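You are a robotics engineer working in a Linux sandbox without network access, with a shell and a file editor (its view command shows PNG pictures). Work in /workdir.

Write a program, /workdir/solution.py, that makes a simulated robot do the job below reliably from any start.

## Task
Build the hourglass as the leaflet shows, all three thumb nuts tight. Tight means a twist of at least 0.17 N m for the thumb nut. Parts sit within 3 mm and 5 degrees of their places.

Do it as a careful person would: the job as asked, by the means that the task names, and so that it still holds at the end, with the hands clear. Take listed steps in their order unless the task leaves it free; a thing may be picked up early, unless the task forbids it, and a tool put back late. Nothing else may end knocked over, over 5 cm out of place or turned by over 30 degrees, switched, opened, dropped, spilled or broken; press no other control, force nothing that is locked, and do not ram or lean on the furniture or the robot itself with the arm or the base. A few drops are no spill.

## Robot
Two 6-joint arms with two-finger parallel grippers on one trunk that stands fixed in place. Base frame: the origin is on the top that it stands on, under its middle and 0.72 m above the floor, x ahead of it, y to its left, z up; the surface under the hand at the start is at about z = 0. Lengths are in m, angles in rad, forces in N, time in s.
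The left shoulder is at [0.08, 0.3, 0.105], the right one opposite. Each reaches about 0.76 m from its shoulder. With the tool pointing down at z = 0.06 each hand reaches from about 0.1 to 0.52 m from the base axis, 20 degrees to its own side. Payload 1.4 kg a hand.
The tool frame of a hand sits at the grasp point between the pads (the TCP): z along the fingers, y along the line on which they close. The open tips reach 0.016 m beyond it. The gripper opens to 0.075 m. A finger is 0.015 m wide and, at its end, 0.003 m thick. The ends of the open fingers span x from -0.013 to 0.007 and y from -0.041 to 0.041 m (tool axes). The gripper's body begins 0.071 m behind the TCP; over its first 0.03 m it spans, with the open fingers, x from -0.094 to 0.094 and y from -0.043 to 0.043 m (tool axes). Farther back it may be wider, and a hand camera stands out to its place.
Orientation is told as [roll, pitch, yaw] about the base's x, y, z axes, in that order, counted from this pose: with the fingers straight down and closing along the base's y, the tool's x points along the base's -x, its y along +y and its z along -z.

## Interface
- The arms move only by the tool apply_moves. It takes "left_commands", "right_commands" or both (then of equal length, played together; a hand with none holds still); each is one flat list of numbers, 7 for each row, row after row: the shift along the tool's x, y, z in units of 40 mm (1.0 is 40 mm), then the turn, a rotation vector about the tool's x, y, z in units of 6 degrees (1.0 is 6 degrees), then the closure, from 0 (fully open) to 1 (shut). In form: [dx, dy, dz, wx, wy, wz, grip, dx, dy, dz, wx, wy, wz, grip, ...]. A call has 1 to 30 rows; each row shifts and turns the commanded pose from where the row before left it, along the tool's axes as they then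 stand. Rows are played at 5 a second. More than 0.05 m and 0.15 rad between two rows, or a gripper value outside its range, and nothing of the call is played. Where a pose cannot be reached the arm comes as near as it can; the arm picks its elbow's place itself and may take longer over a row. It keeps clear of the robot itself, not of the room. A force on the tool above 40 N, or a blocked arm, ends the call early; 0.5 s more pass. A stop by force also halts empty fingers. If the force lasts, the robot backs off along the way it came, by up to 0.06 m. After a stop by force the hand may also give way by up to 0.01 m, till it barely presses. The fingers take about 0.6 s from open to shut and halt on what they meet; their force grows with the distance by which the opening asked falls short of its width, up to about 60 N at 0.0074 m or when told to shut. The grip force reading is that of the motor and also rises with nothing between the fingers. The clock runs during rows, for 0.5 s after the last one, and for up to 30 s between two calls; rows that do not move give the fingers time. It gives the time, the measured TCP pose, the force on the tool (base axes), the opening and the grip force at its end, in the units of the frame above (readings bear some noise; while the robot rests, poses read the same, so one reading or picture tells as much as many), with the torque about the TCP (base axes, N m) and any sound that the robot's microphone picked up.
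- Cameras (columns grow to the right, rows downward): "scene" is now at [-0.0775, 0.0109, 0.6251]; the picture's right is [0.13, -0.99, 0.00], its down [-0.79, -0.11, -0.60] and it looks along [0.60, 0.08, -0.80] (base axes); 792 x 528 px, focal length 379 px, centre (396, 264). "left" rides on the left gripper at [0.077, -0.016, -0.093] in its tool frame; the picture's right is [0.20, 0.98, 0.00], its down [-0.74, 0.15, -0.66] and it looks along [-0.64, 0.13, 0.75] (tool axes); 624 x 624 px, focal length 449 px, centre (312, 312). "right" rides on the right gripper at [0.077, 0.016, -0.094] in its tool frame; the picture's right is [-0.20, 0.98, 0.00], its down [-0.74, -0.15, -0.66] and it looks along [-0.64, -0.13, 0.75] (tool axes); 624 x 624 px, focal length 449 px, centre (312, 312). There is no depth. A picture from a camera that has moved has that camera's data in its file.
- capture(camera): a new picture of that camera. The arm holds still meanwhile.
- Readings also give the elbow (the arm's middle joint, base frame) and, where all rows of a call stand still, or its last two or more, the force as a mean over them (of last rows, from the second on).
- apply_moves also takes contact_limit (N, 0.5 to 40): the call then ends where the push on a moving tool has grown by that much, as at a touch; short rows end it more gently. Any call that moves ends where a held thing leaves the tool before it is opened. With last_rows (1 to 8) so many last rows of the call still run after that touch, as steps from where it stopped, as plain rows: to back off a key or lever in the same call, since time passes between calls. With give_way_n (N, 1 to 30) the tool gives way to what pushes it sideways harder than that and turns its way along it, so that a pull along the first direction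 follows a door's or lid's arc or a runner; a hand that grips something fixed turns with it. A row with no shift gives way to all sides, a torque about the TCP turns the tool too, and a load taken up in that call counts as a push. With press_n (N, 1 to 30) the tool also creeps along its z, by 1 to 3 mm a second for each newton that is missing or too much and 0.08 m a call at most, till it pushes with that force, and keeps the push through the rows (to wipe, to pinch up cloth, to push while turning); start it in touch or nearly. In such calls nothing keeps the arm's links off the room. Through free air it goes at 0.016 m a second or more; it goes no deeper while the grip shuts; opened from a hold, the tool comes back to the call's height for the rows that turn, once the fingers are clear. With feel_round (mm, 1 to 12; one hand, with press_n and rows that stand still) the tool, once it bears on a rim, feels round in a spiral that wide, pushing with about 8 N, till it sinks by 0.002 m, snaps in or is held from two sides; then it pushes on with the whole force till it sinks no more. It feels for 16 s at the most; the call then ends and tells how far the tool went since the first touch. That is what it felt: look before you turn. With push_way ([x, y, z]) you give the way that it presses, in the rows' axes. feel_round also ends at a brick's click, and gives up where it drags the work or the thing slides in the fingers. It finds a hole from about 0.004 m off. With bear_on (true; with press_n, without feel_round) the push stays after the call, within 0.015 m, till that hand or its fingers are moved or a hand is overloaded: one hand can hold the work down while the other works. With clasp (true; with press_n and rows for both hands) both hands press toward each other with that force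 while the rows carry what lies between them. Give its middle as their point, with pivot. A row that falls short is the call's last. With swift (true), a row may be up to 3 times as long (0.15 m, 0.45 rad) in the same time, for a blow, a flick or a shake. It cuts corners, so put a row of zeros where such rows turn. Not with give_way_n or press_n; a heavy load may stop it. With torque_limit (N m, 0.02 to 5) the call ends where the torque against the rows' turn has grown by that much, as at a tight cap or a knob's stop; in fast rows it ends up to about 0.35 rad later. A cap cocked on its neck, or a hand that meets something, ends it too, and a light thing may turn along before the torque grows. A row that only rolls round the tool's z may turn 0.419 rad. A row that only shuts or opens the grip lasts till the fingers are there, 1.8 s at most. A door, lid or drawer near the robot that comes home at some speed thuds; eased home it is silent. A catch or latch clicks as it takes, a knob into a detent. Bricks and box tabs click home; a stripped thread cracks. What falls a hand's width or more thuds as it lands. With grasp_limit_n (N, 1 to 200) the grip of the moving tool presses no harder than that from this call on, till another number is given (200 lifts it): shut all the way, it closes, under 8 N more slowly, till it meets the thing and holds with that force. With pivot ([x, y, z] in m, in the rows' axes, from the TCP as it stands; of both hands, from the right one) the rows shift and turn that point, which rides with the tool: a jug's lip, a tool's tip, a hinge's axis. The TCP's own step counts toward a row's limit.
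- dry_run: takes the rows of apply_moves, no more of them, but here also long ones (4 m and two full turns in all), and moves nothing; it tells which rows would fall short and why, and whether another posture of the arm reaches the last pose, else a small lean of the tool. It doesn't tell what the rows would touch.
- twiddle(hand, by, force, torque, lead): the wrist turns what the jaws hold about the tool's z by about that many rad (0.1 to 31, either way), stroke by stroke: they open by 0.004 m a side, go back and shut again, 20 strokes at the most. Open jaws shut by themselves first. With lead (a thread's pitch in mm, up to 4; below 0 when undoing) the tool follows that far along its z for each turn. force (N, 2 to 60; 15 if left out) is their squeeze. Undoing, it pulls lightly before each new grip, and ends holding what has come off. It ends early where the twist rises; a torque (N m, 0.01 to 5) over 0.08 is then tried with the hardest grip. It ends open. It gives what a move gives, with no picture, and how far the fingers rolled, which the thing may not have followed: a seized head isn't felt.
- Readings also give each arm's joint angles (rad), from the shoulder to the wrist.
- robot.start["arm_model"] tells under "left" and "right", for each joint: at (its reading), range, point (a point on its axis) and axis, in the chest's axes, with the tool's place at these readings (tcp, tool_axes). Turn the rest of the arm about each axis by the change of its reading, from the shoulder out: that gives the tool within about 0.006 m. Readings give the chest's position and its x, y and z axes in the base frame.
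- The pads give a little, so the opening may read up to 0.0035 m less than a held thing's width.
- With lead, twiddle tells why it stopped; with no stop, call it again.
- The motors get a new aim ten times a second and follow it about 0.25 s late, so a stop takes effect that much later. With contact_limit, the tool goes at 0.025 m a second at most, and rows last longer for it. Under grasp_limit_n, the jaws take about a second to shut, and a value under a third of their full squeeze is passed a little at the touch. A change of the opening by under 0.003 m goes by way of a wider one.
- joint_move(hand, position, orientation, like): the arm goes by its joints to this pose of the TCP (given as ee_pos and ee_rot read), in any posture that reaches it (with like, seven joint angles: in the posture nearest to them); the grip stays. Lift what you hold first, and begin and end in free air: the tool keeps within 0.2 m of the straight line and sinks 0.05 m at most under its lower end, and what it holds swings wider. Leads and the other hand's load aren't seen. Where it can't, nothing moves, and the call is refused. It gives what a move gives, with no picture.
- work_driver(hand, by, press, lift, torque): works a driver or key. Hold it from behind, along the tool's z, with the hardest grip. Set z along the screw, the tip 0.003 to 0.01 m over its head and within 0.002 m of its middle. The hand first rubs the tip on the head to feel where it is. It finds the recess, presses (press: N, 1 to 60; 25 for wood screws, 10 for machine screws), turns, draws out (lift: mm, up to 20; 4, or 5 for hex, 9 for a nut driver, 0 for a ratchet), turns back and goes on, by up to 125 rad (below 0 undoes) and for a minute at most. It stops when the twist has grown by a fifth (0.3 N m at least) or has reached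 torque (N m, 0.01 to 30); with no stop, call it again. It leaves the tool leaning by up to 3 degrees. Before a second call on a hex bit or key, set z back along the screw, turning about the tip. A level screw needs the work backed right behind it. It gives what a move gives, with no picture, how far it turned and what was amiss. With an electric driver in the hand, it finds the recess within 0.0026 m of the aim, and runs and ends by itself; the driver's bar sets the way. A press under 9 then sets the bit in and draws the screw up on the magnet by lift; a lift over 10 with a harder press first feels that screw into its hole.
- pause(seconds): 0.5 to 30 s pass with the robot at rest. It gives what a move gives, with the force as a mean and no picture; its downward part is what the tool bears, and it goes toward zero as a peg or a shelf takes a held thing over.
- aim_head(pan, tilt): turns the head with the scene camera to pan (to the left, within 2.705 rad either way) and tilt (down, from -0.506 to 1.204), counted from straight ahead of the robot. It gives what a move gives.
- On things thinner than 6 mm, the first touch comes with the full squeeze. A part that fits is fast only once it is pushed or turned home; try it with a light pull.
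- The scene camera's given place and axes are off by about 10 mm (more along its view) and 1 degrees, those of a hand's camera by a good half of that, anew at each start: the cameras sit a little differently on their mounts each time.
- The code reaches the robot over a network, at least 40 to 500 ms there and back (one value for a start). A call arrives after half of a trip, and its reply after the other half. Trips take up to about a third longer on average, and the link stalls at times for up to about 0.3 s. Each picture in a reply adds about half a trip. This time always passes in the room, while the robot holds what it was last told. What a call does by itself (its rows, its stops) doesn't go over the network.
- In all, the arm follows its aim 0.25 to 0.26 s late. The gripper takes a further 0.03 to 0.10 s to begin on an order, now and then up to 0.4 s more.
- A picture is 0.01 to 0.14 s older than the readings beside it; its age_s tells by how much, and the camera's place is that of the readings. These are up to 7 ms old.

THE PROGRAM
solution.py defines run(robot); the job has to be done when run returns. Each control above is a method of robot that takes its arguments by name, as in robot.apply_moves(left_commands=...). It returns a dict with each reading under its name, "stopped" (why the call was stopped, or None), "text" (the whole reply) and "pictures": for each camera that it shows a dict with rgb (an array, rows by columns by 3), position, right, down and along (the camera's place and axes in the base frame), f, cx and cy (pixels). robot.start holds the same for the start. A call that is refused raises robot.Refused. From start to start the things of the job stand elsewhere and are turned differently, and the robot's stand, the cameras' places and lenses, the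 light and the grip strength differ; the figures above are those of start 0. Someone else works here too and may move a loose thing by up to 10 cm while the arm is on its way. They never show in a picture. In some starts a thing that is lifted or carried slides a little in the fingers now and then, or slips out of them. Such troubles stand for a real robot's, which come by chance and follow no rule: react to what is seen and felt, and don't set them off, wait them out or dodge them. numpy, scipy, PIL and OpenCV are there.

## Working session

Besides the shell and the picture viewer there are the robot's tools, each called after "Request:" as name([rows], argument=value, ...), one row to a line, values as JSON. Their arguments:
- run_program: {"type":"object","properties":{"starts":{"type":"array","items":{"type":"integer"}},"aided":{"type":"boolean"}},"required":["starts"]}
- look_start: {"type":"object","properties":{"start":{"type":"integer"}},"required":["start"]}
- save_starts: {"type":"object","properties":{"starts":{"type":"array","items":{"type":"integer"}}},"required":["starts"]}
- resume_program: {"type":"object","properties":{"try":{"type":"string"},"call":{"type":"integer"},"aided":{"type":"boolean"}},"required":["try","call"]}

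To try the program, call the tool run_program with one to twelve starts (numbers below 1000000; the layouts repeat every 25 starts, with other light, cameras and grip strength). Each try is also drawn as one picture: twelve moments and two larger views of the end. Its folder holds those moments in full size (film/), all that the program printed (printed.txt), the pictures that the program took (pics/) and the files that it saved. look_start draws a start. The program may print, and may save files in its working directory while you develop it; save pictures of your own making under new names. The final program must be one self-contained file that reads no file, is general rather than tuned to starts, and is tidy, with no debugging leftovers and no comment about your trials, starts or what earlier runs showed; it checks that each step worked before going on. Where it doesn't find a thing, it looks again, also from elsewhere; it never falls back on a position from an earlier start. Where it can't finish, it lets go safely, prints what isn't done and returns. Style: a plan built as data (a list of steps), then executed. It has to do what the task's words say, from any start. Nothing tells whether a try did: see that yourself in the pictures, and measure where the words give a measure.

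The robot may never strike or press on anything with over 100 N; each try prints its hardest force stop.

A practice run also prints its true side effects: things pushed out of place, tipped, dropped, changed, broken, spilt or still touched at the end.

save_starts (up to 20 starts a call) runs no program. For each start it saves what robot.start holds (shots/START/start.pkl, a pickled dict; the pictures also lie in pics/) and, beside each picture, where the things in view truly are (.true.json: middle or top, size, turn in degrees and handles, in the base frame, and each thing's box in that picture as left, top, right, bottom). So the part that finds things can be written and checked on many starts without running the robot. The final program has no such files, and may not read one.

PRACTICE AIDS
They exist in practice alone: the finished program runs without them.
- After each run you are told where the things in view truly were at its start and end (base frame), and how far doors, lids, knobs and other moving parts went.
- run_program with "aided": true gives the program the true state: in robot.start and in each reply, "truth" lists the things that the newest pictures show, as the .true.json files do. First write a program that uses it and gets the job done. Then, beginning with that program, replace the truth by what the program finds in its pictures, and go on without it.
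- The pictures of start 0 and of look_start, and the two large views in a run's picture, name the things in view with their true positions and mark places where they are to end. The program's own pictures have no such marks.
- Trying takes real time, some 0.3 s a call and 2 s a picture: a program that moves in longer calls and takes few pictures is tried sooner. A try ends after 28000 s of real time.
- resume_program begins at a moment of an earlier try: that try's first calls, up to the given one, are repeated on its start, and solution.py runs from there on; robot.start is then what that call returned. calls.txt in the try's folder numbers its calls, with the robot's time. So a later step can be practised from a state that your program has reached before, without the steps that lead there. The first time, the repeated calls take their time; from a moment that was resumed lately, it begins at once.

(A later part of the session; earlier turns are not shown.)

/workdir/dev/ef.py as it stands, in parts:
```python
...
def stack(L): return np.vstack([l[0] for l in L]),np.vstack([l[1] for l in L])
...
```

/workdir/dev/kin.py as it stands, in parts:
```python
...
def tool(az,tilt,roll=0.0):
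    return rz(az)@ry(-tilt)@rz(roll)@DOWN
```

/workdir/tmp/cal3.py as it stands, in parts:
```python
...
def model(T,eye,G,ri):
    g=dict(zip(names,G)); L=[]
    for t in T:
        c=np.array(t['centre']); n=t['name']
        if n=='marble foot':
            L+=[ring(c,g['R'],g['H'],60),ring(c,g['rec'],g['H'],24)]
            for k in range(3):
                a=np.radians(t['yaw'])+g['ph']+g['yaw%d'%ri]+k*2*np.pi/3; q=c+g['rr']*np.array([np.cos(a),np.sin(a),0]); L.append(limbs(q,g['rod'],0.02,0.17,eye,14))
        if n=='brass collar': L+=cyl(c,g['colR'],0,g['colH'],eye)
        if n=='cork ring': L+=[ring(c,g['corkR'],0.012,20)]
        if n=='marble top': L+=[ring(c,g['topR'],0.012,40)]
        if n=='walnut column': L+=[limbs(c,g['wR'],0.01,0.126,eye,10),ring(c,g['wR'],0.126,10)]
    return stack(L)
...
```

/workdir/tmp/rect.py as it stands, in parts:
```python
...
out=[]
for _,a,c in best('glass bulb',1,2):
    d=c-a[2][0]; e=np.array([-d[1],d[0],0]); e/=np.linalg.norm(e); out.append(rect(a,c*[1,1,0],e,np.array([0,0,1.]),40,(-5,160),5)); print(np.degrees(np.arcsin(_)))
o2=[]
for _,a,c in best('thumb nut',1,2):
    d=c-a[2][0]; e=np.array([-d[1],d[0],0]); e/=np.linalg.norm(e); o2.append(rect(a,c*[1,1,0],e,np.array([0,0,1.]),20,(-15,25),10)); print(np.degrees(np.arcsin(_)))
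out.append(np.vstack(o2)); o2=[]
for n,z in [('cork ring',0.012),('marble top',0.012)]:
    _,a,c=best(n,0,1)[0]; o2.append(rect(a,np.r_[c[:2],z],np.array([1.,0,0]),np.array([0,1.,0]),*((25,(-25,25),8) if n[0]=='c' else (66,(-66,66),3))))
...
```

View /workdir/tmp/a.png

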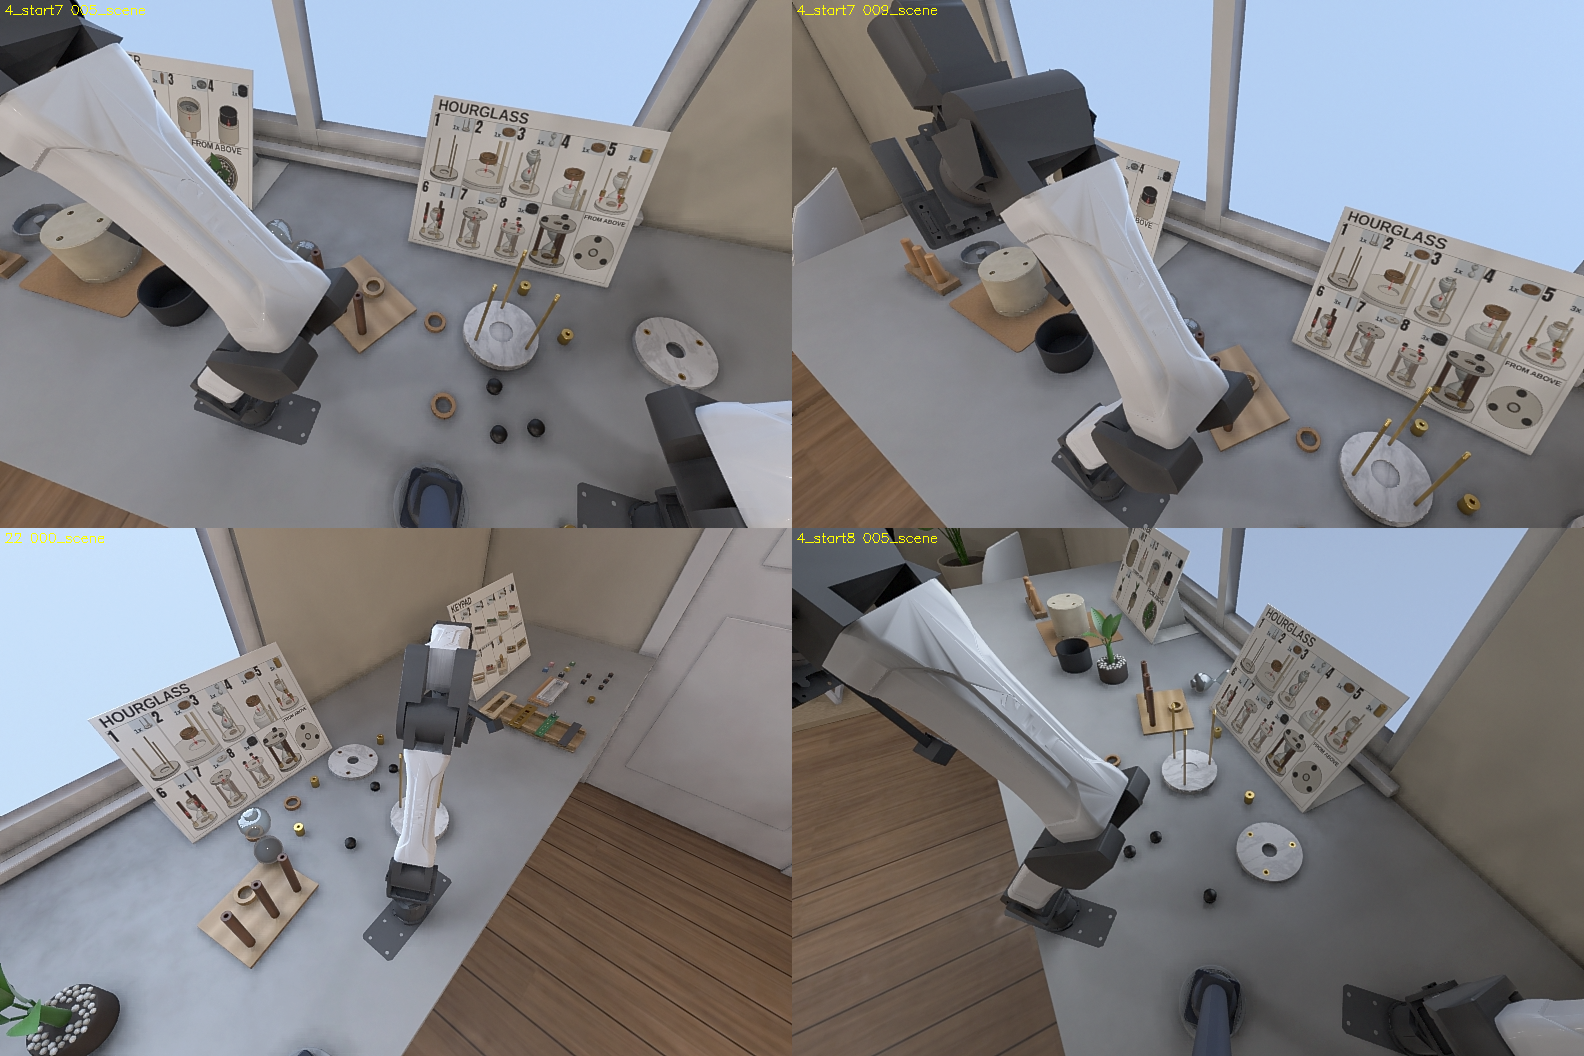

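```bash
mkdir -p /workdir/src /workdir/build; cd /workdir; cat > src/00_head.py <<'E'
"""Builds the hourglass of the leaflet with a two-armed robot.

The program keeps one estimate (a Kalman filter) of the errors of the arms and
cameras and of the pose of every part. Each picture refines it by fitting the
outlines of the parts' models to the edges in the picture. Grasps and paths are
chosen against that estimate, and each step is checked by sight before the next
one begins. PLAN, at the end of the file, lists the steps.

Poses are 4x4 matrices. A twist is a shift and a rotation vector, six numbers.
"""
import itertools
from dataclasses import dataclass

import cv2
import numpy as np
from scipy.spatial import ConvexHull

cv2.setNumThreads(1)

MM = 0.001
DEG = np.pi / 180
X, Y, Z = range(3)
UP = np.array([0.0, 0.0, 1.0])


class Trouble(Exception):
    """A step did not go as meant; it may be tried again."""
E
cat > src/10_geometry.py <<'E'
# ---------------------------------------------------------------- geometry

def norm(vectors):
    return np.linalg.norm(vectors, axis=-1)


def unit(vectors):
    return vectors / (norm(vectors)[..., None] + 1e-12)


def dot(a, b):
    return (a * b).sum(-1)


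def wrap(angle, period=2 * np.pi):
    return (angle + period / 2) % period - period / 2


def turn(axis, angle):
    """Poses that turn about one coordinate axis."""
    angle = np.asarray(angle, float)
    pose = np.tile(np.eye(4), angle.shape + (1, 1))
    i, j = (axis + 1) % 3, (axis + 2) % 3
    pose[..., i, i] = pose[..., j, j] = np.cos(angle)
    pose[..., j, i] = np.sin(angle)
    pose[..., i, j] = -np.sin(angle)
    return pose


def shift(x=0.0, y=0.0, z=0.0):
    """Poses that only shift."""
    offset = np.stack(np.broadcast_arrays(x, y, z), -1)
    pose = np.tile(np.eye(4), offset.shape[:-1] + (1, 1))
    pose[..., :3, 3] = offset
    return pose


def inverse(pose):
    return np.linalg.inv(pose)


def carry(pose, points):
    """The points of a frame in the frame's parent."""
    return points @ np.swapaxes(pose[..., :3, :3], -1, -2) + pose[..., None, :3, 3]


def skew(vectors):
    return np.cross(np.eye(3), np.asarray(vectors)[..., None, :])


def rotation(vectors):
    angle = norm(vectors)[..., None, None]
    k = skew(unit(vectors))
    return np.eye(3) + np.sin(angle) * k + (1 - np.cos(angle)) * k @ k


def rotation_vector(matrix):
    axis = np.array([matrix[2, 1] - matrix[1, 2], matrix[0, 2] - matrix[2, 0],
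                     matrix[1, 0] - matrix[0, 1]]) / 2
    return unit(axis) * np.arctan2(norm(axis), (np.trace(matrix) - 1) / 2)


def nudge(pose, twists):
    """The pose shifted, and turned about its own origin, along its parent's axes."""
    twists = np.asarray(twists, float)
    moved = np.tile(pose, twists.shape[:-1] + (1, 1))
    moved[..., :3, :3] = rotation(twists[..., 3:]) @ pose[:3, :3]
    moved[..., :3, 3] += twists[..., :3]
    return moved


def twist_to(goal, pose):
    """The twist that nudges the pose onto the goal."""
    return np.r_[goal[:3, 3] - pose[:3, 3], rotation_vector(goal[:3, :3] @ pose[:3, :3].T)]


def twist_about(point):
    """Maps a twist about the base's origin to the same motion about the point."""
    matrix = np.eye(6)
    matrix[:3, 3:] = -skew(point)
    return matrix


def twist_axes(pose):
    """Maps a twist in the pose's axes to its parent's axes."""
    return np.kron(np.eye(2), pose[:3, :3])


def lean(pose):
    """The angle between the pose's z axis and the vertical."""
    return np.arccos(np.clip(pose[..., 2, 2], -1, 1))


def heading(vector):
    return np.arctan2(vector[..., 1], vector[..., 0])


def circle(count):
    angles = np.arange(count) * 2 * np.pi / count
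    return np.c_[np.cos(angles), np.sin(angles), np.zeros(count)]


class Solid:
    """The convex hull of some points."""

    def __init__(self, corners):
        self.corners = np.array(corners, float)
        planes = np.unique(ConvexHull(self.corners).equations.round(7), axis=0)
        self.normals, self.offsets = planes[:, :3], planes[:, 3]
        self.centre = (self.corners.max(0) + self.corners.min(0)) / 2
        self.radius = norm(self.corners - self.centre).max()

    @classmethod
    def box(cls, xs, ys, zs):
        return cls(list(itertools.product(xs, ys, zs)))

    @classmethod
    def prism(cls, rings, at=(0, 0), sides=8):
        """Encloses a round body given by (radius, height) rings."""
        rim = circle(sides) / np.cos(np.pi / sides)
        return cls(np.vstack([rim * radius + [*at, z] for radius, z in rings]))

    def distance(self, points):
        """A lower bound of the distance to the points; negative inside."""
        return (points @ self.normals.T + self.offsets).max(-1)

    def crosses(self, eye, points, margin):
        """Which of the lines from the eye to the points pass through it."""
        height = self.normals @ eye + self.offsets - margin
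        slope = (points - eye) @ self.normals.T
        where = -height / np.where(abs(slope) < 1e-9, 1e-9, slope)
        enter = np.where(slope <= -1e-9, where, 0).max(1)
        leave = np.where(slope > -1e-9, where, 1).min(1)
        return np.maximum(enter, 0) < np.minimum(leave, 1)
E
cat > src/20_shapes.py <<'E'
# ------------------------------------------------------------------ shapes
# A part's frame lies in the middle of its underside, with z along its axis.

FOOT_HEIGHT = 18 * MM
RECESS_FLOOR = 13 * MM
ROD_TOP = 184 * MM
RODS = 51 * MM * circle(3)[:, :2]
BOARD_HEIGHT = 8 * MM

# Colours against the table's, as (warmth, greenness, lightness): mean, spread.
TINTS = {
    "brass": ((0.95, 0.21, -0.5), (0.40, 0.08, 0.7)),
    "cork": ((0.58, 0.03, -0.25), (0.15, 0.05, 0.5)),
    "walnut": ((0.62, -0.04, -1.1), (0.22, 0.06, 0.45)),
    "black": ((0.12, 0.0, -1.7), (0.22, 0.08, 0.55)),
    "marble": ((0.01, 0.0, 0.3), (0.08, 0.04, 0.25)),
    "wood": ((0.42, 0.02, -0.05), (0.13, 0.04, 0.45)),
    "paper": ((0.16, 0.01, 0.15), (0.08, 0.04, 0.35)),
    "leaf": ((0.25, 0.45, -0.7), (0.35, 0.2, 0.7)),
    "sand": ((0.0, 0.0, -0.55), (0.12, 0.04, 0.3)),
}


class Shape:
    """What a kind of thing looks like and how much room it takes."""

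    def __init__(self, name, height, radius, tint, spacing, mass=0.0):
        self.name, self.height, self.radius = name, height, radius
        self.tint, self.spacing, self.mass = tint, spacing, mass
        self.edges = np.zeros((0, 4, 3))  # point, tangent, normals of the two faces
        self.flanks = np.zeros((0, 6))    # axis x, y, radius, z, normal's radial and z part
        self.skin = np.zeros((0, 2, 3))   # point and normal where it shows its tint
        self.balls = np.zeros((0, 4))     # centre and radius
        self.solids = []

    def lathe(self, profile, at=(0, 0), tinted=True, spacing=None):
        """Adds a round surface. The (radius, z) profile in mm runs out, up and in."""
        spacing = spacing or self.spacing
        profile = np.array(profile, float) * MM
        steps = np.diff(profile, axis=0)
        normals = unit(steps[:, ::-1] * [1, -1])
        for start, step, normal in zip(profile, steps, normals):
            count = max(1, round(norm(step) / spacing))
            rings = start + step * (np.arange(count)[:, None] + 0.5) / count
            if normal[0] > 0.05:
                flanks = [[*at, *ring, *normal] for ring in rings]
                self.flanks = np.vstack([self.flanks, flanks])
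            if tinted and normal[0] > -0.5:
                for radius, z in rings[count // 4::2]:
                    out = circle(8)
                    skin = np.stack([out * radius + [*at, z], out * normal[0] + UP * normal[1]], 1)
                    self.skin = np.vstack([self.skin, skin])
        for (radius, z), before, after in zip(profile[1:], normals, normals[1:]):
            if before[0] * after[1] - before[1] * after[0] > 0.5:
                if min(before[0], after[0]) < -0.5:
                    before = after = max(before, after, key=lambda normal: normal[0])
                self.rim(radius, z, before, after, at, spacing)
        return self

    def rim(self, radius, z, before, after, at, spacing):
        out = circle(max(10, round(2 * np.pi * radius / spacing)))
        faces = [out * normal[0] + UP * normal[1] for normal in (before, after)]
        edges = np.stack([out * radius + [*at, z], np.cross(UP, out), *faces], 1)
        self.edges = np.vstack([self.edges, edges])
        return self

    def line(self, start, end, face, other_face):
        count = max(1, round(norm(end - start) / self.spacing))
        edges = [[start + (end - start) * (i + 0.5) / count, unit(end - start), face, other_face]
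                 for i in range(count)]
        self.edges = np.vstack([self.edges, edges])
        return self

    def sheet(self, corner, across, along):
        """Adds a flat rectangle whose front is the side of across x along."""
        front = unit(np.cross(across, along))
        corners = corner + np.array([0 * across, across, across + along, along])
        for start, end in zip(corners, np.roll(corners, -1, 0)):
            self.line(start, end, front, -unit(np.cross(front, end - start)))
        spots = itertools.product(np.linspace(0.06, 0.94, 5), repeat=2)
        self.skin = np.array([[corner + a * across + b * along, front] for a, b in spots])
        self.solids.append(Solid(np.vstack([corners, corners - 2 * MM * front])))
        return self

    def add_balls(self, centres, radius):
        centres = np.reshape(centres, (-1, 3))
        self.balls = np.vstack([self.balls, np.c_[centres, np.full(len(centres), radius)]])
        return self

    def pillar(self, radius, low, high, at=(0, 0)):
        """Takes up the room of an upright cylinder."""
        self.solids.append(Solid.prism([(radius, low), (radius, high)], at,
                                       16 if radius > 0.03 else 8))
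        size = min(radius, (high - low) / 2)
        if size > 0.7 * radius:
            count = int((high - low) / max(radius, 5 * MM)) + 1
            heights = np.linspace(low + 0.7 * size, high - 0.7 * size, count)
            return self.add_balls([[*at, z] for z in heights], radius)
        for ring in np.arange(radius - size, 0.01, -3 * size):
            self.add_balls(circle(int(4.5 * ring / size)) * ring + [*at, low + size], size)
        return self

    def outline(self, eye):
        """Points of the outline seen from the eye, with the normals that lie across it.

        The third result marks the points that border on the background.
        """
        points, tangents, faces = self.edges[:, 0], self.edges[:, 1], self.edges[:, 2:]
        rays = unit(eye - points)
        facing = dot(faces, rays[:, None])
        across = unit(np.cross(rays, tangents))
        across *= np.where(dot(across, faces.sum(1)) < 0, -1, 1)[:, None]
        shown = facing.max(1) > 0.12

        axis, (radius, z, outward, upward) = self.flanks[:, :2], self.flanks[:, 2:].T
        away = eye[:2] - axis
        cosine = (radius - upward / outward * (eye[2] - z)) / (norm(away) + 1e-9)
        grazed = np.tile(abs(cosine) < 0.97, 2)
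        half = np.arccos(np.clip(cosine, -1, 1))
        angles = (heading(away) + np.array([half, -half])).reshape(2, -1, 1)
        out = np.concatenate([np.cos(angles), np.sin(angles), 0 * angles], -1)
        limbs = (out * radius[:, None] + np.c_[axis, z]).reshape(-1, 3)
        normals = (out * outward[:, None] + UP * upward[:, None]).reshape(-1, 3)
        return (np.vstack([points[shown], limbs[grazed]]),
                np.vstack([across[shown], normals[grazed]]),
                np.r_[facing.min(1)[shown] < 0, np.ones(grazed.sum(), bool)])

    def patches(self, eye):
        """Points that show the tint to the eye."""
        points, normals = self.skin[:, 0], self.skin[:, 1]
        points = points[dot(normals, unit(eye - points)) > 0.45]
        return points[::1 + len(points) // 30]


def tube(name, radius, bore, height, tint, spacing, mass):
    shape = Shape(name, height * MM, radius * MM, tint, spacing * MM, mass)
    shape.lathe([(bore, 1), (bore, 0), (radius, 0), (radius, height), (bore, height),
                 (bore, height - 1)])
    return shape.pillar(radius * MM, 0, height * MM)


def make_foot():
    shape = Shape("marble foot", ROD_TOP, 67 * MM, "brass", 7 * MM, 0.9)
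    shape.lathe([(67, 0), (67, 18), (21, 18), (21, 13)], tinted=False)
    shape.pillar(67 * MM, 0, FOOT_HEIGHT)
    for rod in RODS:
        shape.lathe([(2.5, 20), (2.5, 184), (0, 184)], rod)
        shape.pillar(2.5 * MM, FOOT_HEIGHT, ROD_TOP, rod)
    return shape


def make_top():
    shape = Shape("marble top", 12 * MM, 67 * MM, "brass", 6 * MM, 0.45)
    shape.lathe([(60, 0), (67, 0), (67, 12), (15.5, 12), (15.5, 10)], tinted=False)
    for rod in RODS:
        shape.lathe([(5.7, 12), (3.5, 12)], rod)
        shape.rim(5.7 * MM, 12 * MM, (0, 1), (0, 1), rod, 3 * MM)
    return shape.pillar(67 * MM, 0, 12 * MM)


def make_bulb():
    half = [(12, 10), (18, 13), (22.5, 17), (25.8, 22), (27.5, 27), (27.8, 32), (27, 38),
            (25, 44), (21.7, 51), (17, 58), (11.5, 65), (6, 71), (3, 76)]
    shape = Shape("glass bulb", 152 * MM, 27.5 * MM, "sand", 5 * MM, 0.15)
    shape.lathe([(0, 0), (12, 0), (12, 10)], tinted=False)
    shape.lathe(half[:8]).lathe(half[7:], tinted=False)
    shape.lathe([(radius, 152 - z) for radius, z in half[::-1]] + [(12, 152), (0, 152)],
                tinted=False)
    for flip, base in ((1, 0), (-1, shape.height)):
        shape.solids.append(Solid.prism([(r * MM, base + flip * z * MM) for r, z in half[::3]]))
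        for radius, z in ((12, 7), (27.5, 33), (20, 47), (10, 63)):
            shape.add_balls([0, 0, base + flip * z * MM], radius * MM)
    return shape


def make_nut():
    shape = Shape("thumb nut", 18 * MM, 12.2 * MM, "black", 2.5 * MM, 0.01)
    shape.lathe([(4, 0), (12.2, 0), (12.2, 11.5), (10.5, 14), (7.5, 16.3), (4, 17.6), (0, 18)])
    return shape.pillar(12.2 * MM, 0, 18 * MM)


def make_leaflet():
    """It faces along its y axis; its frame lies under the middle of its lower edge."""
    across, along = np.array([-0.42, 0, 0]), np.array([0, -0.135, 0.265])
    shape = Shape("leaflet", 0.265, 0.21, "paper", 20 * MM).sheet(-across / 2, across, along)
    behind = -10 * MM * unit(np.cross(across, along))
    spots = itertools.product(np.linspace(-0.48, 0.48, 21), np.linspace(0.03, 0.97, 14))
    return shape.add_balls([a * across + b * along + behind for a, b in spots], 12 * MM)


def make_board():
    shape = Shape("parts board", BOARD_HEIGHT, 0.11, "wood", 10 * MM)
    return shape.sheet(np.array([-0.09, -0.07, BOARD_HEIGHT]), np.array([0.18, 0, 0]),
                       np.array([0, 0.14, 0]))


def make_plant():
    shape = Shape("plant", 0.21, 0.07, "black", 8 * MM)
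    shape.lathe([(20, 0), (36, 0), (36, 45), (33, 45)])
    return shape.add_balls([0, 0, 0.03], 0.042).add_balls([[0, 0, 0.1], [0, 0, 0.15]], 0.07)


FOOT, TOP, BULB, NUT = make_foot(), make_top(), make_bulb(), make_nut()
CORK = tube("cork ring", 20, 13, 12, "cork", 4, 0.003)
COLLAR = tube("brass collar", 9.8, 3.3, 25, "brass", 2.5, 0.06)
COLUMN = tube("walnut column", 8, 3.3, 118, "walnut", 4, 0.015)
LEAFLET, BOARD, PLANT = make_leaflet(), make_board(), make_plant()
DISC = Shape("marble disc", 15 * MM, 67 * MM, "marble", 9 * MM).lathe(
    [(67, 14), (67, 15), (19, 15), (19, 14)])
E
cat > src/30_kinematics.py <<'E'
# -------------------------------------------------------------- kinematics
# Joints: base turn, shoulder, elbow, wrist pitch, wrist yaw, roll.

SHOULDER, UPPER_ARM, FOREARM, BEND = (0.02, 0.0, 0.105), 0.264, 0.2522, 0.2402
WRIST, HAND, CRANK = 0.074, 0.166, 0.044
CHAIN = [(shift(), Z), (shift(*SHOULDER), Y), (shift(z=UPPER_ARM) @ turn(Y, -BEND), Y),
         (shift(z=FOREARM) @ turn(Y, BEND), Y), (shift(z=WRIST), X), (shift(), Z)]
TOOL = len(CHAIN)
LOWEST = np.array([-2.55, -1.536, 0.035, -1.536, -1.536, -2.059])
HIGHEST = np.array([2.55, 2.059, 3.054, 1.536, 1.536, 2.059])
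POINT_DOWN = turn(Y, np.pi)
FULL_GAP = 75 * MM
TIP = 16 * MM


def link_frames(base, joints):
    """The frames of the six links and of the tool."""
    frame, frames = shift(*base), []
    for i, (offset, axis) in enumerate(CHAIN):
        frame = frame @ offset @ turn(axis, joints[..., i])
        frames.append(frame)
    return np.stack(frames + [frame @ shift(CRANK, 0, HAND)], -3)


def joint_twists(base, joints):
    """One column for each joint: its motion as a twist about the base's origin."""
    frames = link_frames(base, joints)
    axes = np.array([frames[i, :3, axis] for i, (_, axis) in enumerate(CHAIN)])
    return np.vstack([np.cross(frames[:TOOL, :3, 3], axes).T, axes.T])


def solve_joints(base, tools):
    """The joints for tool poses, and their room to the nearest limit (below 0: no way)."""
    wrist = (tools @ shift(-CRANK, 0, -HAND))[..., :3, 3] - base
    azimuth = heading(wrist)
    along = (turn(Z, -azimuth) @ tools)[..., :3, 2]
    pitch = np.arctan2(along[..., 0], along[..., 2]) % (2 * np.pi)
    yaw = -np.arcsin(np.clip(along[..., 1], -1, 1))
    out = norm(wrist[..., :2]) - SHOULDER[0] - WRIST * np.sin(pitch)
    up = wrist[..., 2] - SHOULDER[2] - WRIST * np.cos(pitch)
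    cosine = (out ** 2 + up ** 2 - UPPER_ARM ** 2 - FOREARM ** 2) / (2 * UPPER_ARM * FOREARM)
    fold = np.arccos(np.clip(cosine, -1, 1))
    shoulder = np.arctan2(out, up) - np.arctan2(FOREARM * np.sin(fold),
                                                UPPER_ARM + FOREARM * np.cos(fold))
    rest = turn(X, -yaw) @ turn(Y, -pitch) @ turn(Z, -azimuth) @ tools
    joints = np.stack([azimuth, shoulder, fold + BEND, pitch - shoulder - fold - BEND, yaw,
                       heading(rest[..., :3, 0])], -1)
    return joints, np.minimum(joint_room(joints), 5 * (0.995 - cosine))


def joint_room(joints):
    return np.minimum(joints - LOWEST, HIGHEST - joints).min(-1)


def hand_axes(azimuth, tilt):
    """Fingers leaning toward the azimuth; the camera is below for a positive tilt."""
    return turn(Z, azimuth) @ turn(Y, -np.asarray(tilt)) @ POINT_DOWN


def finger(sections, side):
    """A stretch of a finger from (z, least x, thickness) sections in mm."""
    return Solid([[x * MM, side * y * MM, z * MM] for z, least, thickness in sections
                  for x in (least, 7) for y in (0, thickness)])


FINGERTIPS = {side: finger([(16, -1, 3), (8, -10, 4), (-12, -28, 7)], side) for side in (1, -1)}
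FINGER_ROOTS = {side: finger([(-12, -28, 7), (-56, -90, 25), (-70, -94, 25)], side)
                for side in (1, -1)}
PALM = Solid.box((-0.094, 0.008), (-0.043, 0.043), (-0.1, -0.07))
MOTOR = Solid.prism([(0.03, -0.2), (0.03, -0.1)], (-CRANK, 0))
LINKS = [(1, Solid.box((-0.035, 0.035), (-0.045, 0.045), (-0.03, UPPER_ARM + 0.03))),
         (2, Solid.box((-0.075, 0.03), (-0.035, 0.035), (-0.02, FOREARM + 0.02))),
         (3, Solid.box((-0.095, 0.03), (-0.033, 0.033), (-0.03, WRIST + 0.033)))]
E
```

```text
(no output)
```

```bash
cd /workdir; cat > src/40_vision.py <<'E'
# ------------------------------------------------------------------ vision
# In this section poses and twists are in the camera's frame.

SCATTER = np.random.default_rng(0).standard_normal((2400, 6)).clip(-2.8, 2.8)
SCATTER[0] = 0
OPPONENTS = np.float32([[1, 0, -1], [-0.5, 1, -0.5], [1 / 3, 1 / 3, 1 / 3]])
EDGE_CHANNELS = np.float32([[0.7], [1.5], [1.0]]) * OPPONENTS


def blur(image, sigma):
    return cv2.GaussianBlur(image, (0, 0), sigma)


class Picture:
    """A picture, with maps of where it has edges and where it has a tint."""

    def __init__(self, shot):
        self.rgb = blur(shot["rgb"].astype(np.float32), 0.7)
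        self.size = np.array(self.rgb.shape[1::-1])
        self.focal = shot["f"]
        self.centre = np.array([shot["cx"], shot["cy"]]) - 0.5
        self.tone = cv2.transform(np.log(self.rgb + 8), OPPONENTS)
        self.table_tone = np.zeros(3)
        self.maps = {}

    def project(self, points):
        return self.centre + self.focal * points[..., :2] / np.maximum(points[..., 2:], 0.01)

    def shows(self, points, border=4):
        pixels = self.project(points)
        inside = (pixels > border) & (pixels < self.size - 1 - border)
        return inside.all(-1) & (points[..., 2] > 0.03)

    def grain(self, level):
        """Edge directions, as doubled angles so that a jumble averages to nothing."""
        if ("grain", level) not in self.maps:
            if level == 1:
                channels = cv2.transform(np.log(self.rgb + 25), EDGE_CHANNELS)
                dx, dy = (cv2.Sobel(channels, -1, i, 1 - i, scale=1 / 8) for i in (1, 0))
                xx, yy, xy = (cv2.transform(a * b, np.ones((1, 3)))
                              for a, b in ((dx, dx), (dy, dy), (dx, dy)))
                field = np.dstack([xx - yy, 2 * xy]) / (xx + yy + 0.022 ** 2)[..., None]
                field = blur(field, 0.7)
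            else:
                field = blur(self.grain(1), 0.8 * level) * np.float32(0.55 + 0.4 * level)
            self.maps["grain", level] = field
        return self.maps["grain", level]

    def tint(self, name):
        if name not in self.maps:
            mean, spread = TINTS[name]
            off = (self.tone - np.float32(self.table_tone + mean)) / np.float32(spread)
            self.maps[name] = np.exp(-0.5 * cv2.transform(off * off, np.ones((1, 3))))
        return self.maps[name]

    def lookup(self, image, points):
        """The map's values at points given as rows, with x, y, z along the second axis."""
        scale = np.float32(self.focal) / np.maximum(points[:, 2], np.float32(0.01))
        x, y = (points[:, i] * scale + np.float32(self.centre[i]) for i in range(2))
        return cv2.remap(image, x, y, cv2.INTER_NEAREST)

    def nearest_edges(self, pixels, normals, reach):
        """How far along each normal the best edge lies, and how strong it is."""
        steps = np.arange(-reach - 1.5, reach + 1.51, 0.5)
        spots = (pixels[:, None] + steps[:, None] * normals[:, None]).astype(np.float32)
        colours = cv2.remap(self.rgb, spots[..., 0], spots[..., 1], cv2.INTER_LINEAR,
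                            borderMode=cv2.BORDER_REPLICATE) @ EDGE_CHANNELS.T
        slope = norm(colours[:, 3:] - colours[:, :-3]) / 1.5
        before, peak, after = slope[:, :-2], slope[:, 1:-1], slope[:, 2:]
        where = steps[2:-3] + 0.25
        strength = np.minimum(peak / (colours[:, 2:-3, 2] + 25) / 0.08, 1)
        strength = strength * ((peak > before) & (peak >= after) & (strength > 0.15))
        best = (np.arange(len(pixels)),
                (strength * np.exp(-0.8 * (where / reach) ** 2)).argmax(1))
        bend = np.minimum(before[best] - 2 * peak[best] + after[best], -1e-6)
        between = np.clip(0.25 * (before[best] - after[best]) / bend, -0.25, 0.25)
        return where[best[1]] + between, strength[best]


@dataclass
class Sighting:
    """A shape fitted to a picture."""
    pose: np.ndarray
    shown: float = 0.0        # share of the outline that the camera could see
    support: float = 0.0      # share of that which lies on edges
    tint: float = 0.0         # how well the colour fits
    information: np.ndarray = None
    pull: np.ndarray = None


class Matcher:
    """Fits one shape to one picture, leaving out what the screens hide."""

    def __init__(self, picture, shape, screens=()):
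        self.picture, self.shape, self.screens = picture, shape, screens

    def visible(self, points):
        shown = self.picture.shows(points)
        if not shown.any():
            return shown
        rays = unit(points)
        middle = unit(rays[shown].mean(0))
        cone = np.arccos(min(1, (rays[shown] @ middle).min()))
        for solid, into, centre, margin in self.screens:
            width = np.arcsin(min(1, (solid.radius + margin) / norm(centre)))
            if width > 1.5 or np.arccos(min(1, unit(centre) @ middle)) < cone + width:
                ends = carry(into, points - (2.5 * MM + 1.5 * margin) * rays)
                shown &= ~solid.crosses(into[:3, 3], ends, margin)
        return shown

    def outline(self, pose):
        """The visible outline: points, normals across it, border marks, visible share."""
        points, across, border = self.shape.outline(inverse(pose)[:3, 3])
        points, across = carry(pose, points), across @ pose[:3, :3].T
        shown = self.visible(points)
        return points[shown], across[shown], border[shown], shown.sum() / max(len(shown), 1)

    def sensitivity(self, pose, points, across):
        """Pixels that each outline point moves along its normal for a twist."""
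        scale = self.picture.focal / (points[:, 2] * norm(across[:, :2]))
        return scale[:, None] * np.c_[across, np.cross(points - pose[:3, 3], across)]

    def agreement(self, pose, twists, level):
        """For each twist, how well the edges and how well the colours agree."""
        points, across, border, _ = self.outline(pose)
        if len(points) < 6:
            return np.zeros((2, len(twists)))
        moves = np.float32(nudge(pose, twists)[:, :3] @ inverse(pose))

        def read(image, spots):
            return self.picture.lookup(image, moves @ np.float32([*spots.T, np.ones(len(spots))]))

        some = slice(None, None, 1 + len(points) // 70)
        doubled = 2 * heading(across[some])
        directions = np.float32([np.cos(doubled), np.sin(doubled)]).T.ravel()
        grain = read(self.picture.grain(level), points[some]).reshape(len(twists), -1)
        edges = grain @ directions / len(doubled)

        patches = carry(pose, self.shape.patches(inverse(pose)[:3, 3]))
        patches = patches[self.visible(patches)]
        if len(patches) < 3 or not border.any():
            return edges, np.zeros(len(twists))
        tint = self.picture.tint(self.shape.tint)
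        halo = (points + across * 4 * points[:, 2:] / self.picture.focal)[border]
        return edges, (read(tint, patches).mean(1)
                       - 0.5 * read(tint, halo[::1 + len(halo) // 20]).mean(1))

    def search(self, pose, covariance):
        """The twist, of those that the covariance allows, that agrees best; coarse to fine."""
        points, across, _, _ = self.outline(pose)
        values, vectors = np.linalg.eigh(covariance)
        root = vectors * np.sqrt(np.maximum(values, 0))
        _, spread, axes = np.linalg.svd(self.sensitivity(pose, points, across) @ root,
                                        full_matrices=False)
        spread, root = spread / np.sqrt(len(points)) + 1e-9, root @ axes.T
        if spread[0] < 0.7:
            return np.zeros(6)
        level = next((n for n in (1, 2, 4) if np.maximum(1, 3 * spread / n).prod() < 2400), 8)
        count = int(np.clip(4 * np.maximum(1, 3 * spread / level).prod(), 200, 2400))
        tries = 1.2 * SCATTER[:count] * (spread > 0.4)
        for level in (n for n in (8, 4, 2, 1, 1) if n <= level):
            edges, tint = self.agreement(pose, tries @ root.T, level)
            order = np.argsort(0.008 * dot(tries, tries) - edges - 0.5 * tint)
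            kept = tries[order[:1]]
            for other in tries[order[1:60]]:
                if len(kept) < 8 and norm((kept - other) * spread).min() > level:
                    kept = np.vstack([kept, other])
            jitter = SCATTER[:600 // len(kept)] * np.minimum(0.7, 0.6 * level / spread)
            tries = (kept[:, None] + jitter * (spread > 0.4)).reshape(-1, 6)
        return root @ kept[0]

    def fit(self, pose, covariance):
        """Finds the shape near the pose."""
        if len(self.outline(pose)[0]) < 8:
            return Sighting(pose)
        twist, swell = self.search(pose, covariance), 0.0
        for reach in (3, 2.5, 2, 1.5, 1.5):
            fitted = nudge(pose, twist)
            points, across, border, shown = self.outline(fitted)
            if len(points) < 8:
                return Sighting(pose)
            normals = unit(across[:, :2])
            pixels = self.picture.project(points) + swell * border[:, None] * normals
            offsets, strength = self.picture.nearest_edges(pixels, normals, reach)
            spacing = self.shape.spacing * self.picture.focal / points[:, 2]
            weights = (strength * np.minimum(1, spacing / 4) / 0.6 ** 2
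                       / (1 + (offsets / (0.4 * reach)) ** 2) ** 2)
            weights *= min(1, 130 / (weights.sum() + 1e-9))
            # Blur makes outlines look a little fatter or thinner: one more unknown.
            rows = np.c_[self.sensitivity(fitted, points, across), border]
            normal, pull = rows.T @ (weights[:, None] * rows), rows.T @ (weights * offsets)
            stiffness, swelling = normal[6, 6] + 0.25 ** -2, pull[6] - swell * 0.25 ** -2
            information = normal[:6, :6] - np.outer(normal[6, :6], normal[6, :6]) / stiffness
            pull = pull[:6] - normal[6, :6] * swelling / stiffness
            step = np.linalg.solve(np.eye(6) + covariance @ information, covariance @ pull - twist)
            twist, swell = twist + step, swell + (swelling - normal[6, :6] @ step) / stiffness
        edges, tint = self.agreement(fitted, np.zeros((1, 6)), 1)
        close = np.minimum(1, 2.5 * strength) * (abs(offsets) < 0.9)
        return Sighting(fitted, shown, (close.mean() + edges[0]) / 2, tint[0], information, pull)

    def scan(self, table, rests, tiles, size):
        """The best places, as (score, pose), with the resting poses slid over tiles of the table."""
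        found = []
        level = 2 if len(rests) < 4 else 4
        for tile in tiles:
            depth = max(carry(table, np.r_[tile, 0][None])[0, 2], 0.12)
            count = int(size * self.picture.focal / depth / level) + 2
            grid = np.array(list(itertools.product(np.linspace(-size, size, count) / 2, repeat=2)))
            twists = np.c_[grid @ table[:3, :2].T, np.zeros((len(grid), 3))]
            for rest in rests:
                pose = table @ shift(*tile) @ rest
                edges, tint = self.agreement(pose, twists, level)
                scores = edges + tint
                for _ in range(2):
                    best = scores.argmax()
                    found.append((scores[best], nudge(pose, twists[best])))
                    scores[norm(grid - grid[best]) < 0.02] = -1
        return sorted(found, key=lambda entry: -entry[0])
E
cat > src/50_estimate.py <<'E'
# ---------------------------------------------------------------- estimate

class Estimate:
    """The joint covariance of small errors in all that is estimated."""

    def __init__(self):
        self.covariance = np.zeros((0, 0))
        self.members = []

    def enrol(self, member, sigmas):
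        slot = slice(len(self.covariance), len(self.covariance) + len(sigmas))
        self.covariance = np.pad(self.covariance, (0, len(sigmas)))
        self.members.append(member)
        self.loosen(slot, sigmas)
        return slot

    def loosen(self, slot, sigmas, keep=1.0):
        """Adds doubt to some errors, after scaling what there was by keep."""
        keep = np.broadcast_to(keep, len(sigmas))
        self.covariance[slot] *= keep[:, None]
        self.covariance[:, slot] *= keep
        self.covariance[slot, slot] += np.diag(np.square(sigmas))

    def replace(self, slot, rows):
        """Some errors become a linear function of all the present ones."""
        self.covariance[slot] = rows @ self.covariance
        self.covariance[:, slot] = self.covariance @ rows.T

    def fuse(self, misfit, information, pull=0.0):
        """Takes in a measurement; misfit() gives its Jacobian and residual."""
        total = np.zeros(len(self.covariance))
        for _ in range(3):
            rows, residual = misfit()
            linked = self.covariance @ rows.T
            gain = linked @ np.linalg.inv(np.eye(len(rows)) + information @ rows @ linked)
            step = gain @ (information @ (residual + rows @ total) + pull) - total
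            total += step
            for member in self.members:
                member.correct(step[member.slot])
            if abs(step).max() < 0.004:
                break
        self.covariance -= gain @ information @ linked.T
        self.covariance = (self.covariance + self.covariance.T) / 2


class Anchor:
    """A frame whose pose is taken as exact."""

    def __init__(self, estimate):
        self.estimate, self.pose = estimate, np.eye(4)

    def jacobian(self):
        return np.zeros((6, len(self.estimate.covariance)))


class Frame:
    """A frame with an uncertain pose on its parent."""

    def __init__(self, parent, local, sigmas):
        self.estimate, self.parent, self.local = parent.estimate, parent, local
        self.slot = self.estimate.enrol(self, sigmas)

    @property
    def pose(self):
        return self.parent.pose @ self.local

    def correct(self, step):
        if self.local is not None:
            self.local = nudge(self.local, step)

    def jacobian(self):
        """Its motion, as a twist about the base's origin, for each error."""
        rows = self.parent.jacobian()
        rows[:, self.slot] += twist_about(-self.pose[:3, 3]) @ twist_axes(self.parent.pose)
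        return rows

    def jacobian_in(self, other):
        """Its motion about its own origin as another frame sees it."""
        return (twist_axes(other.pose).T @ twist_about(self.pose[:3, 3])
                @ (self.jacobian() - other.jacobian()))

    def pose_in(self, other):
        return inverse(other.pose) @ self.pose

    def covariance_in(self, other):
        rows = self.jacobian_in(other)
        return rows @ self.estimate.covariance @ rows.T

    def attach(self, parent):
        """From now on it moves with this parent."""
        self.estimate.replace(self.slot, self.jacobian_in(parent))
        self.parent, self.local = parent, self.pose_in(parent)

    def put(self, parent, local, sigmas):
        """Starts afresh from this pose."""
        self.parent, self.local = parent, local
        self.estimate.loosen(self.slot, sigmas, keep=0.0)

    def loosen(self, sigmas):
        self.estimate.loosen(self.slot, sigmas)

    def measure(self, other, pose, information, pull=0.0):
        """Takes in that it has this pose in the other frame."""
        self.estimate.fuse(lambda: (self.jacobian_in(other), twist_to(pose, self.pose_in(other))),
                           information, pull)


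def doubt(across=0.0, up=0.0, tilt=0.0, spin=0.0):
    """Standard deviations of a twist, from mm and degrees."""
    return np.array([across * MM, across * MM, up * MM, tilt * DEG, tilt * DEG, spin * DEG])


class Thing(Frame):
    """A part or a piece of the surroundings; its local pose is None until it is found."""

    def __init__(self, base, shape):
        super().__init__(base, None, np.zeros(6))
        self.shape = shape
        self.misses = 0       # pictures in a row that should have shown it and did not
        self.seen_at = -1     # the number of the last picture that showed it
        self.seen_near = False
        self.fitted = False   # whether it is in its place in the hourglass

    @property
    def found(self):
        return self.local is not None

    @property
    def middle(self):
        return (self.pose @ shift(z=self.shape.height / 2))[:3, 3]
E
```

```text
(no output)
```

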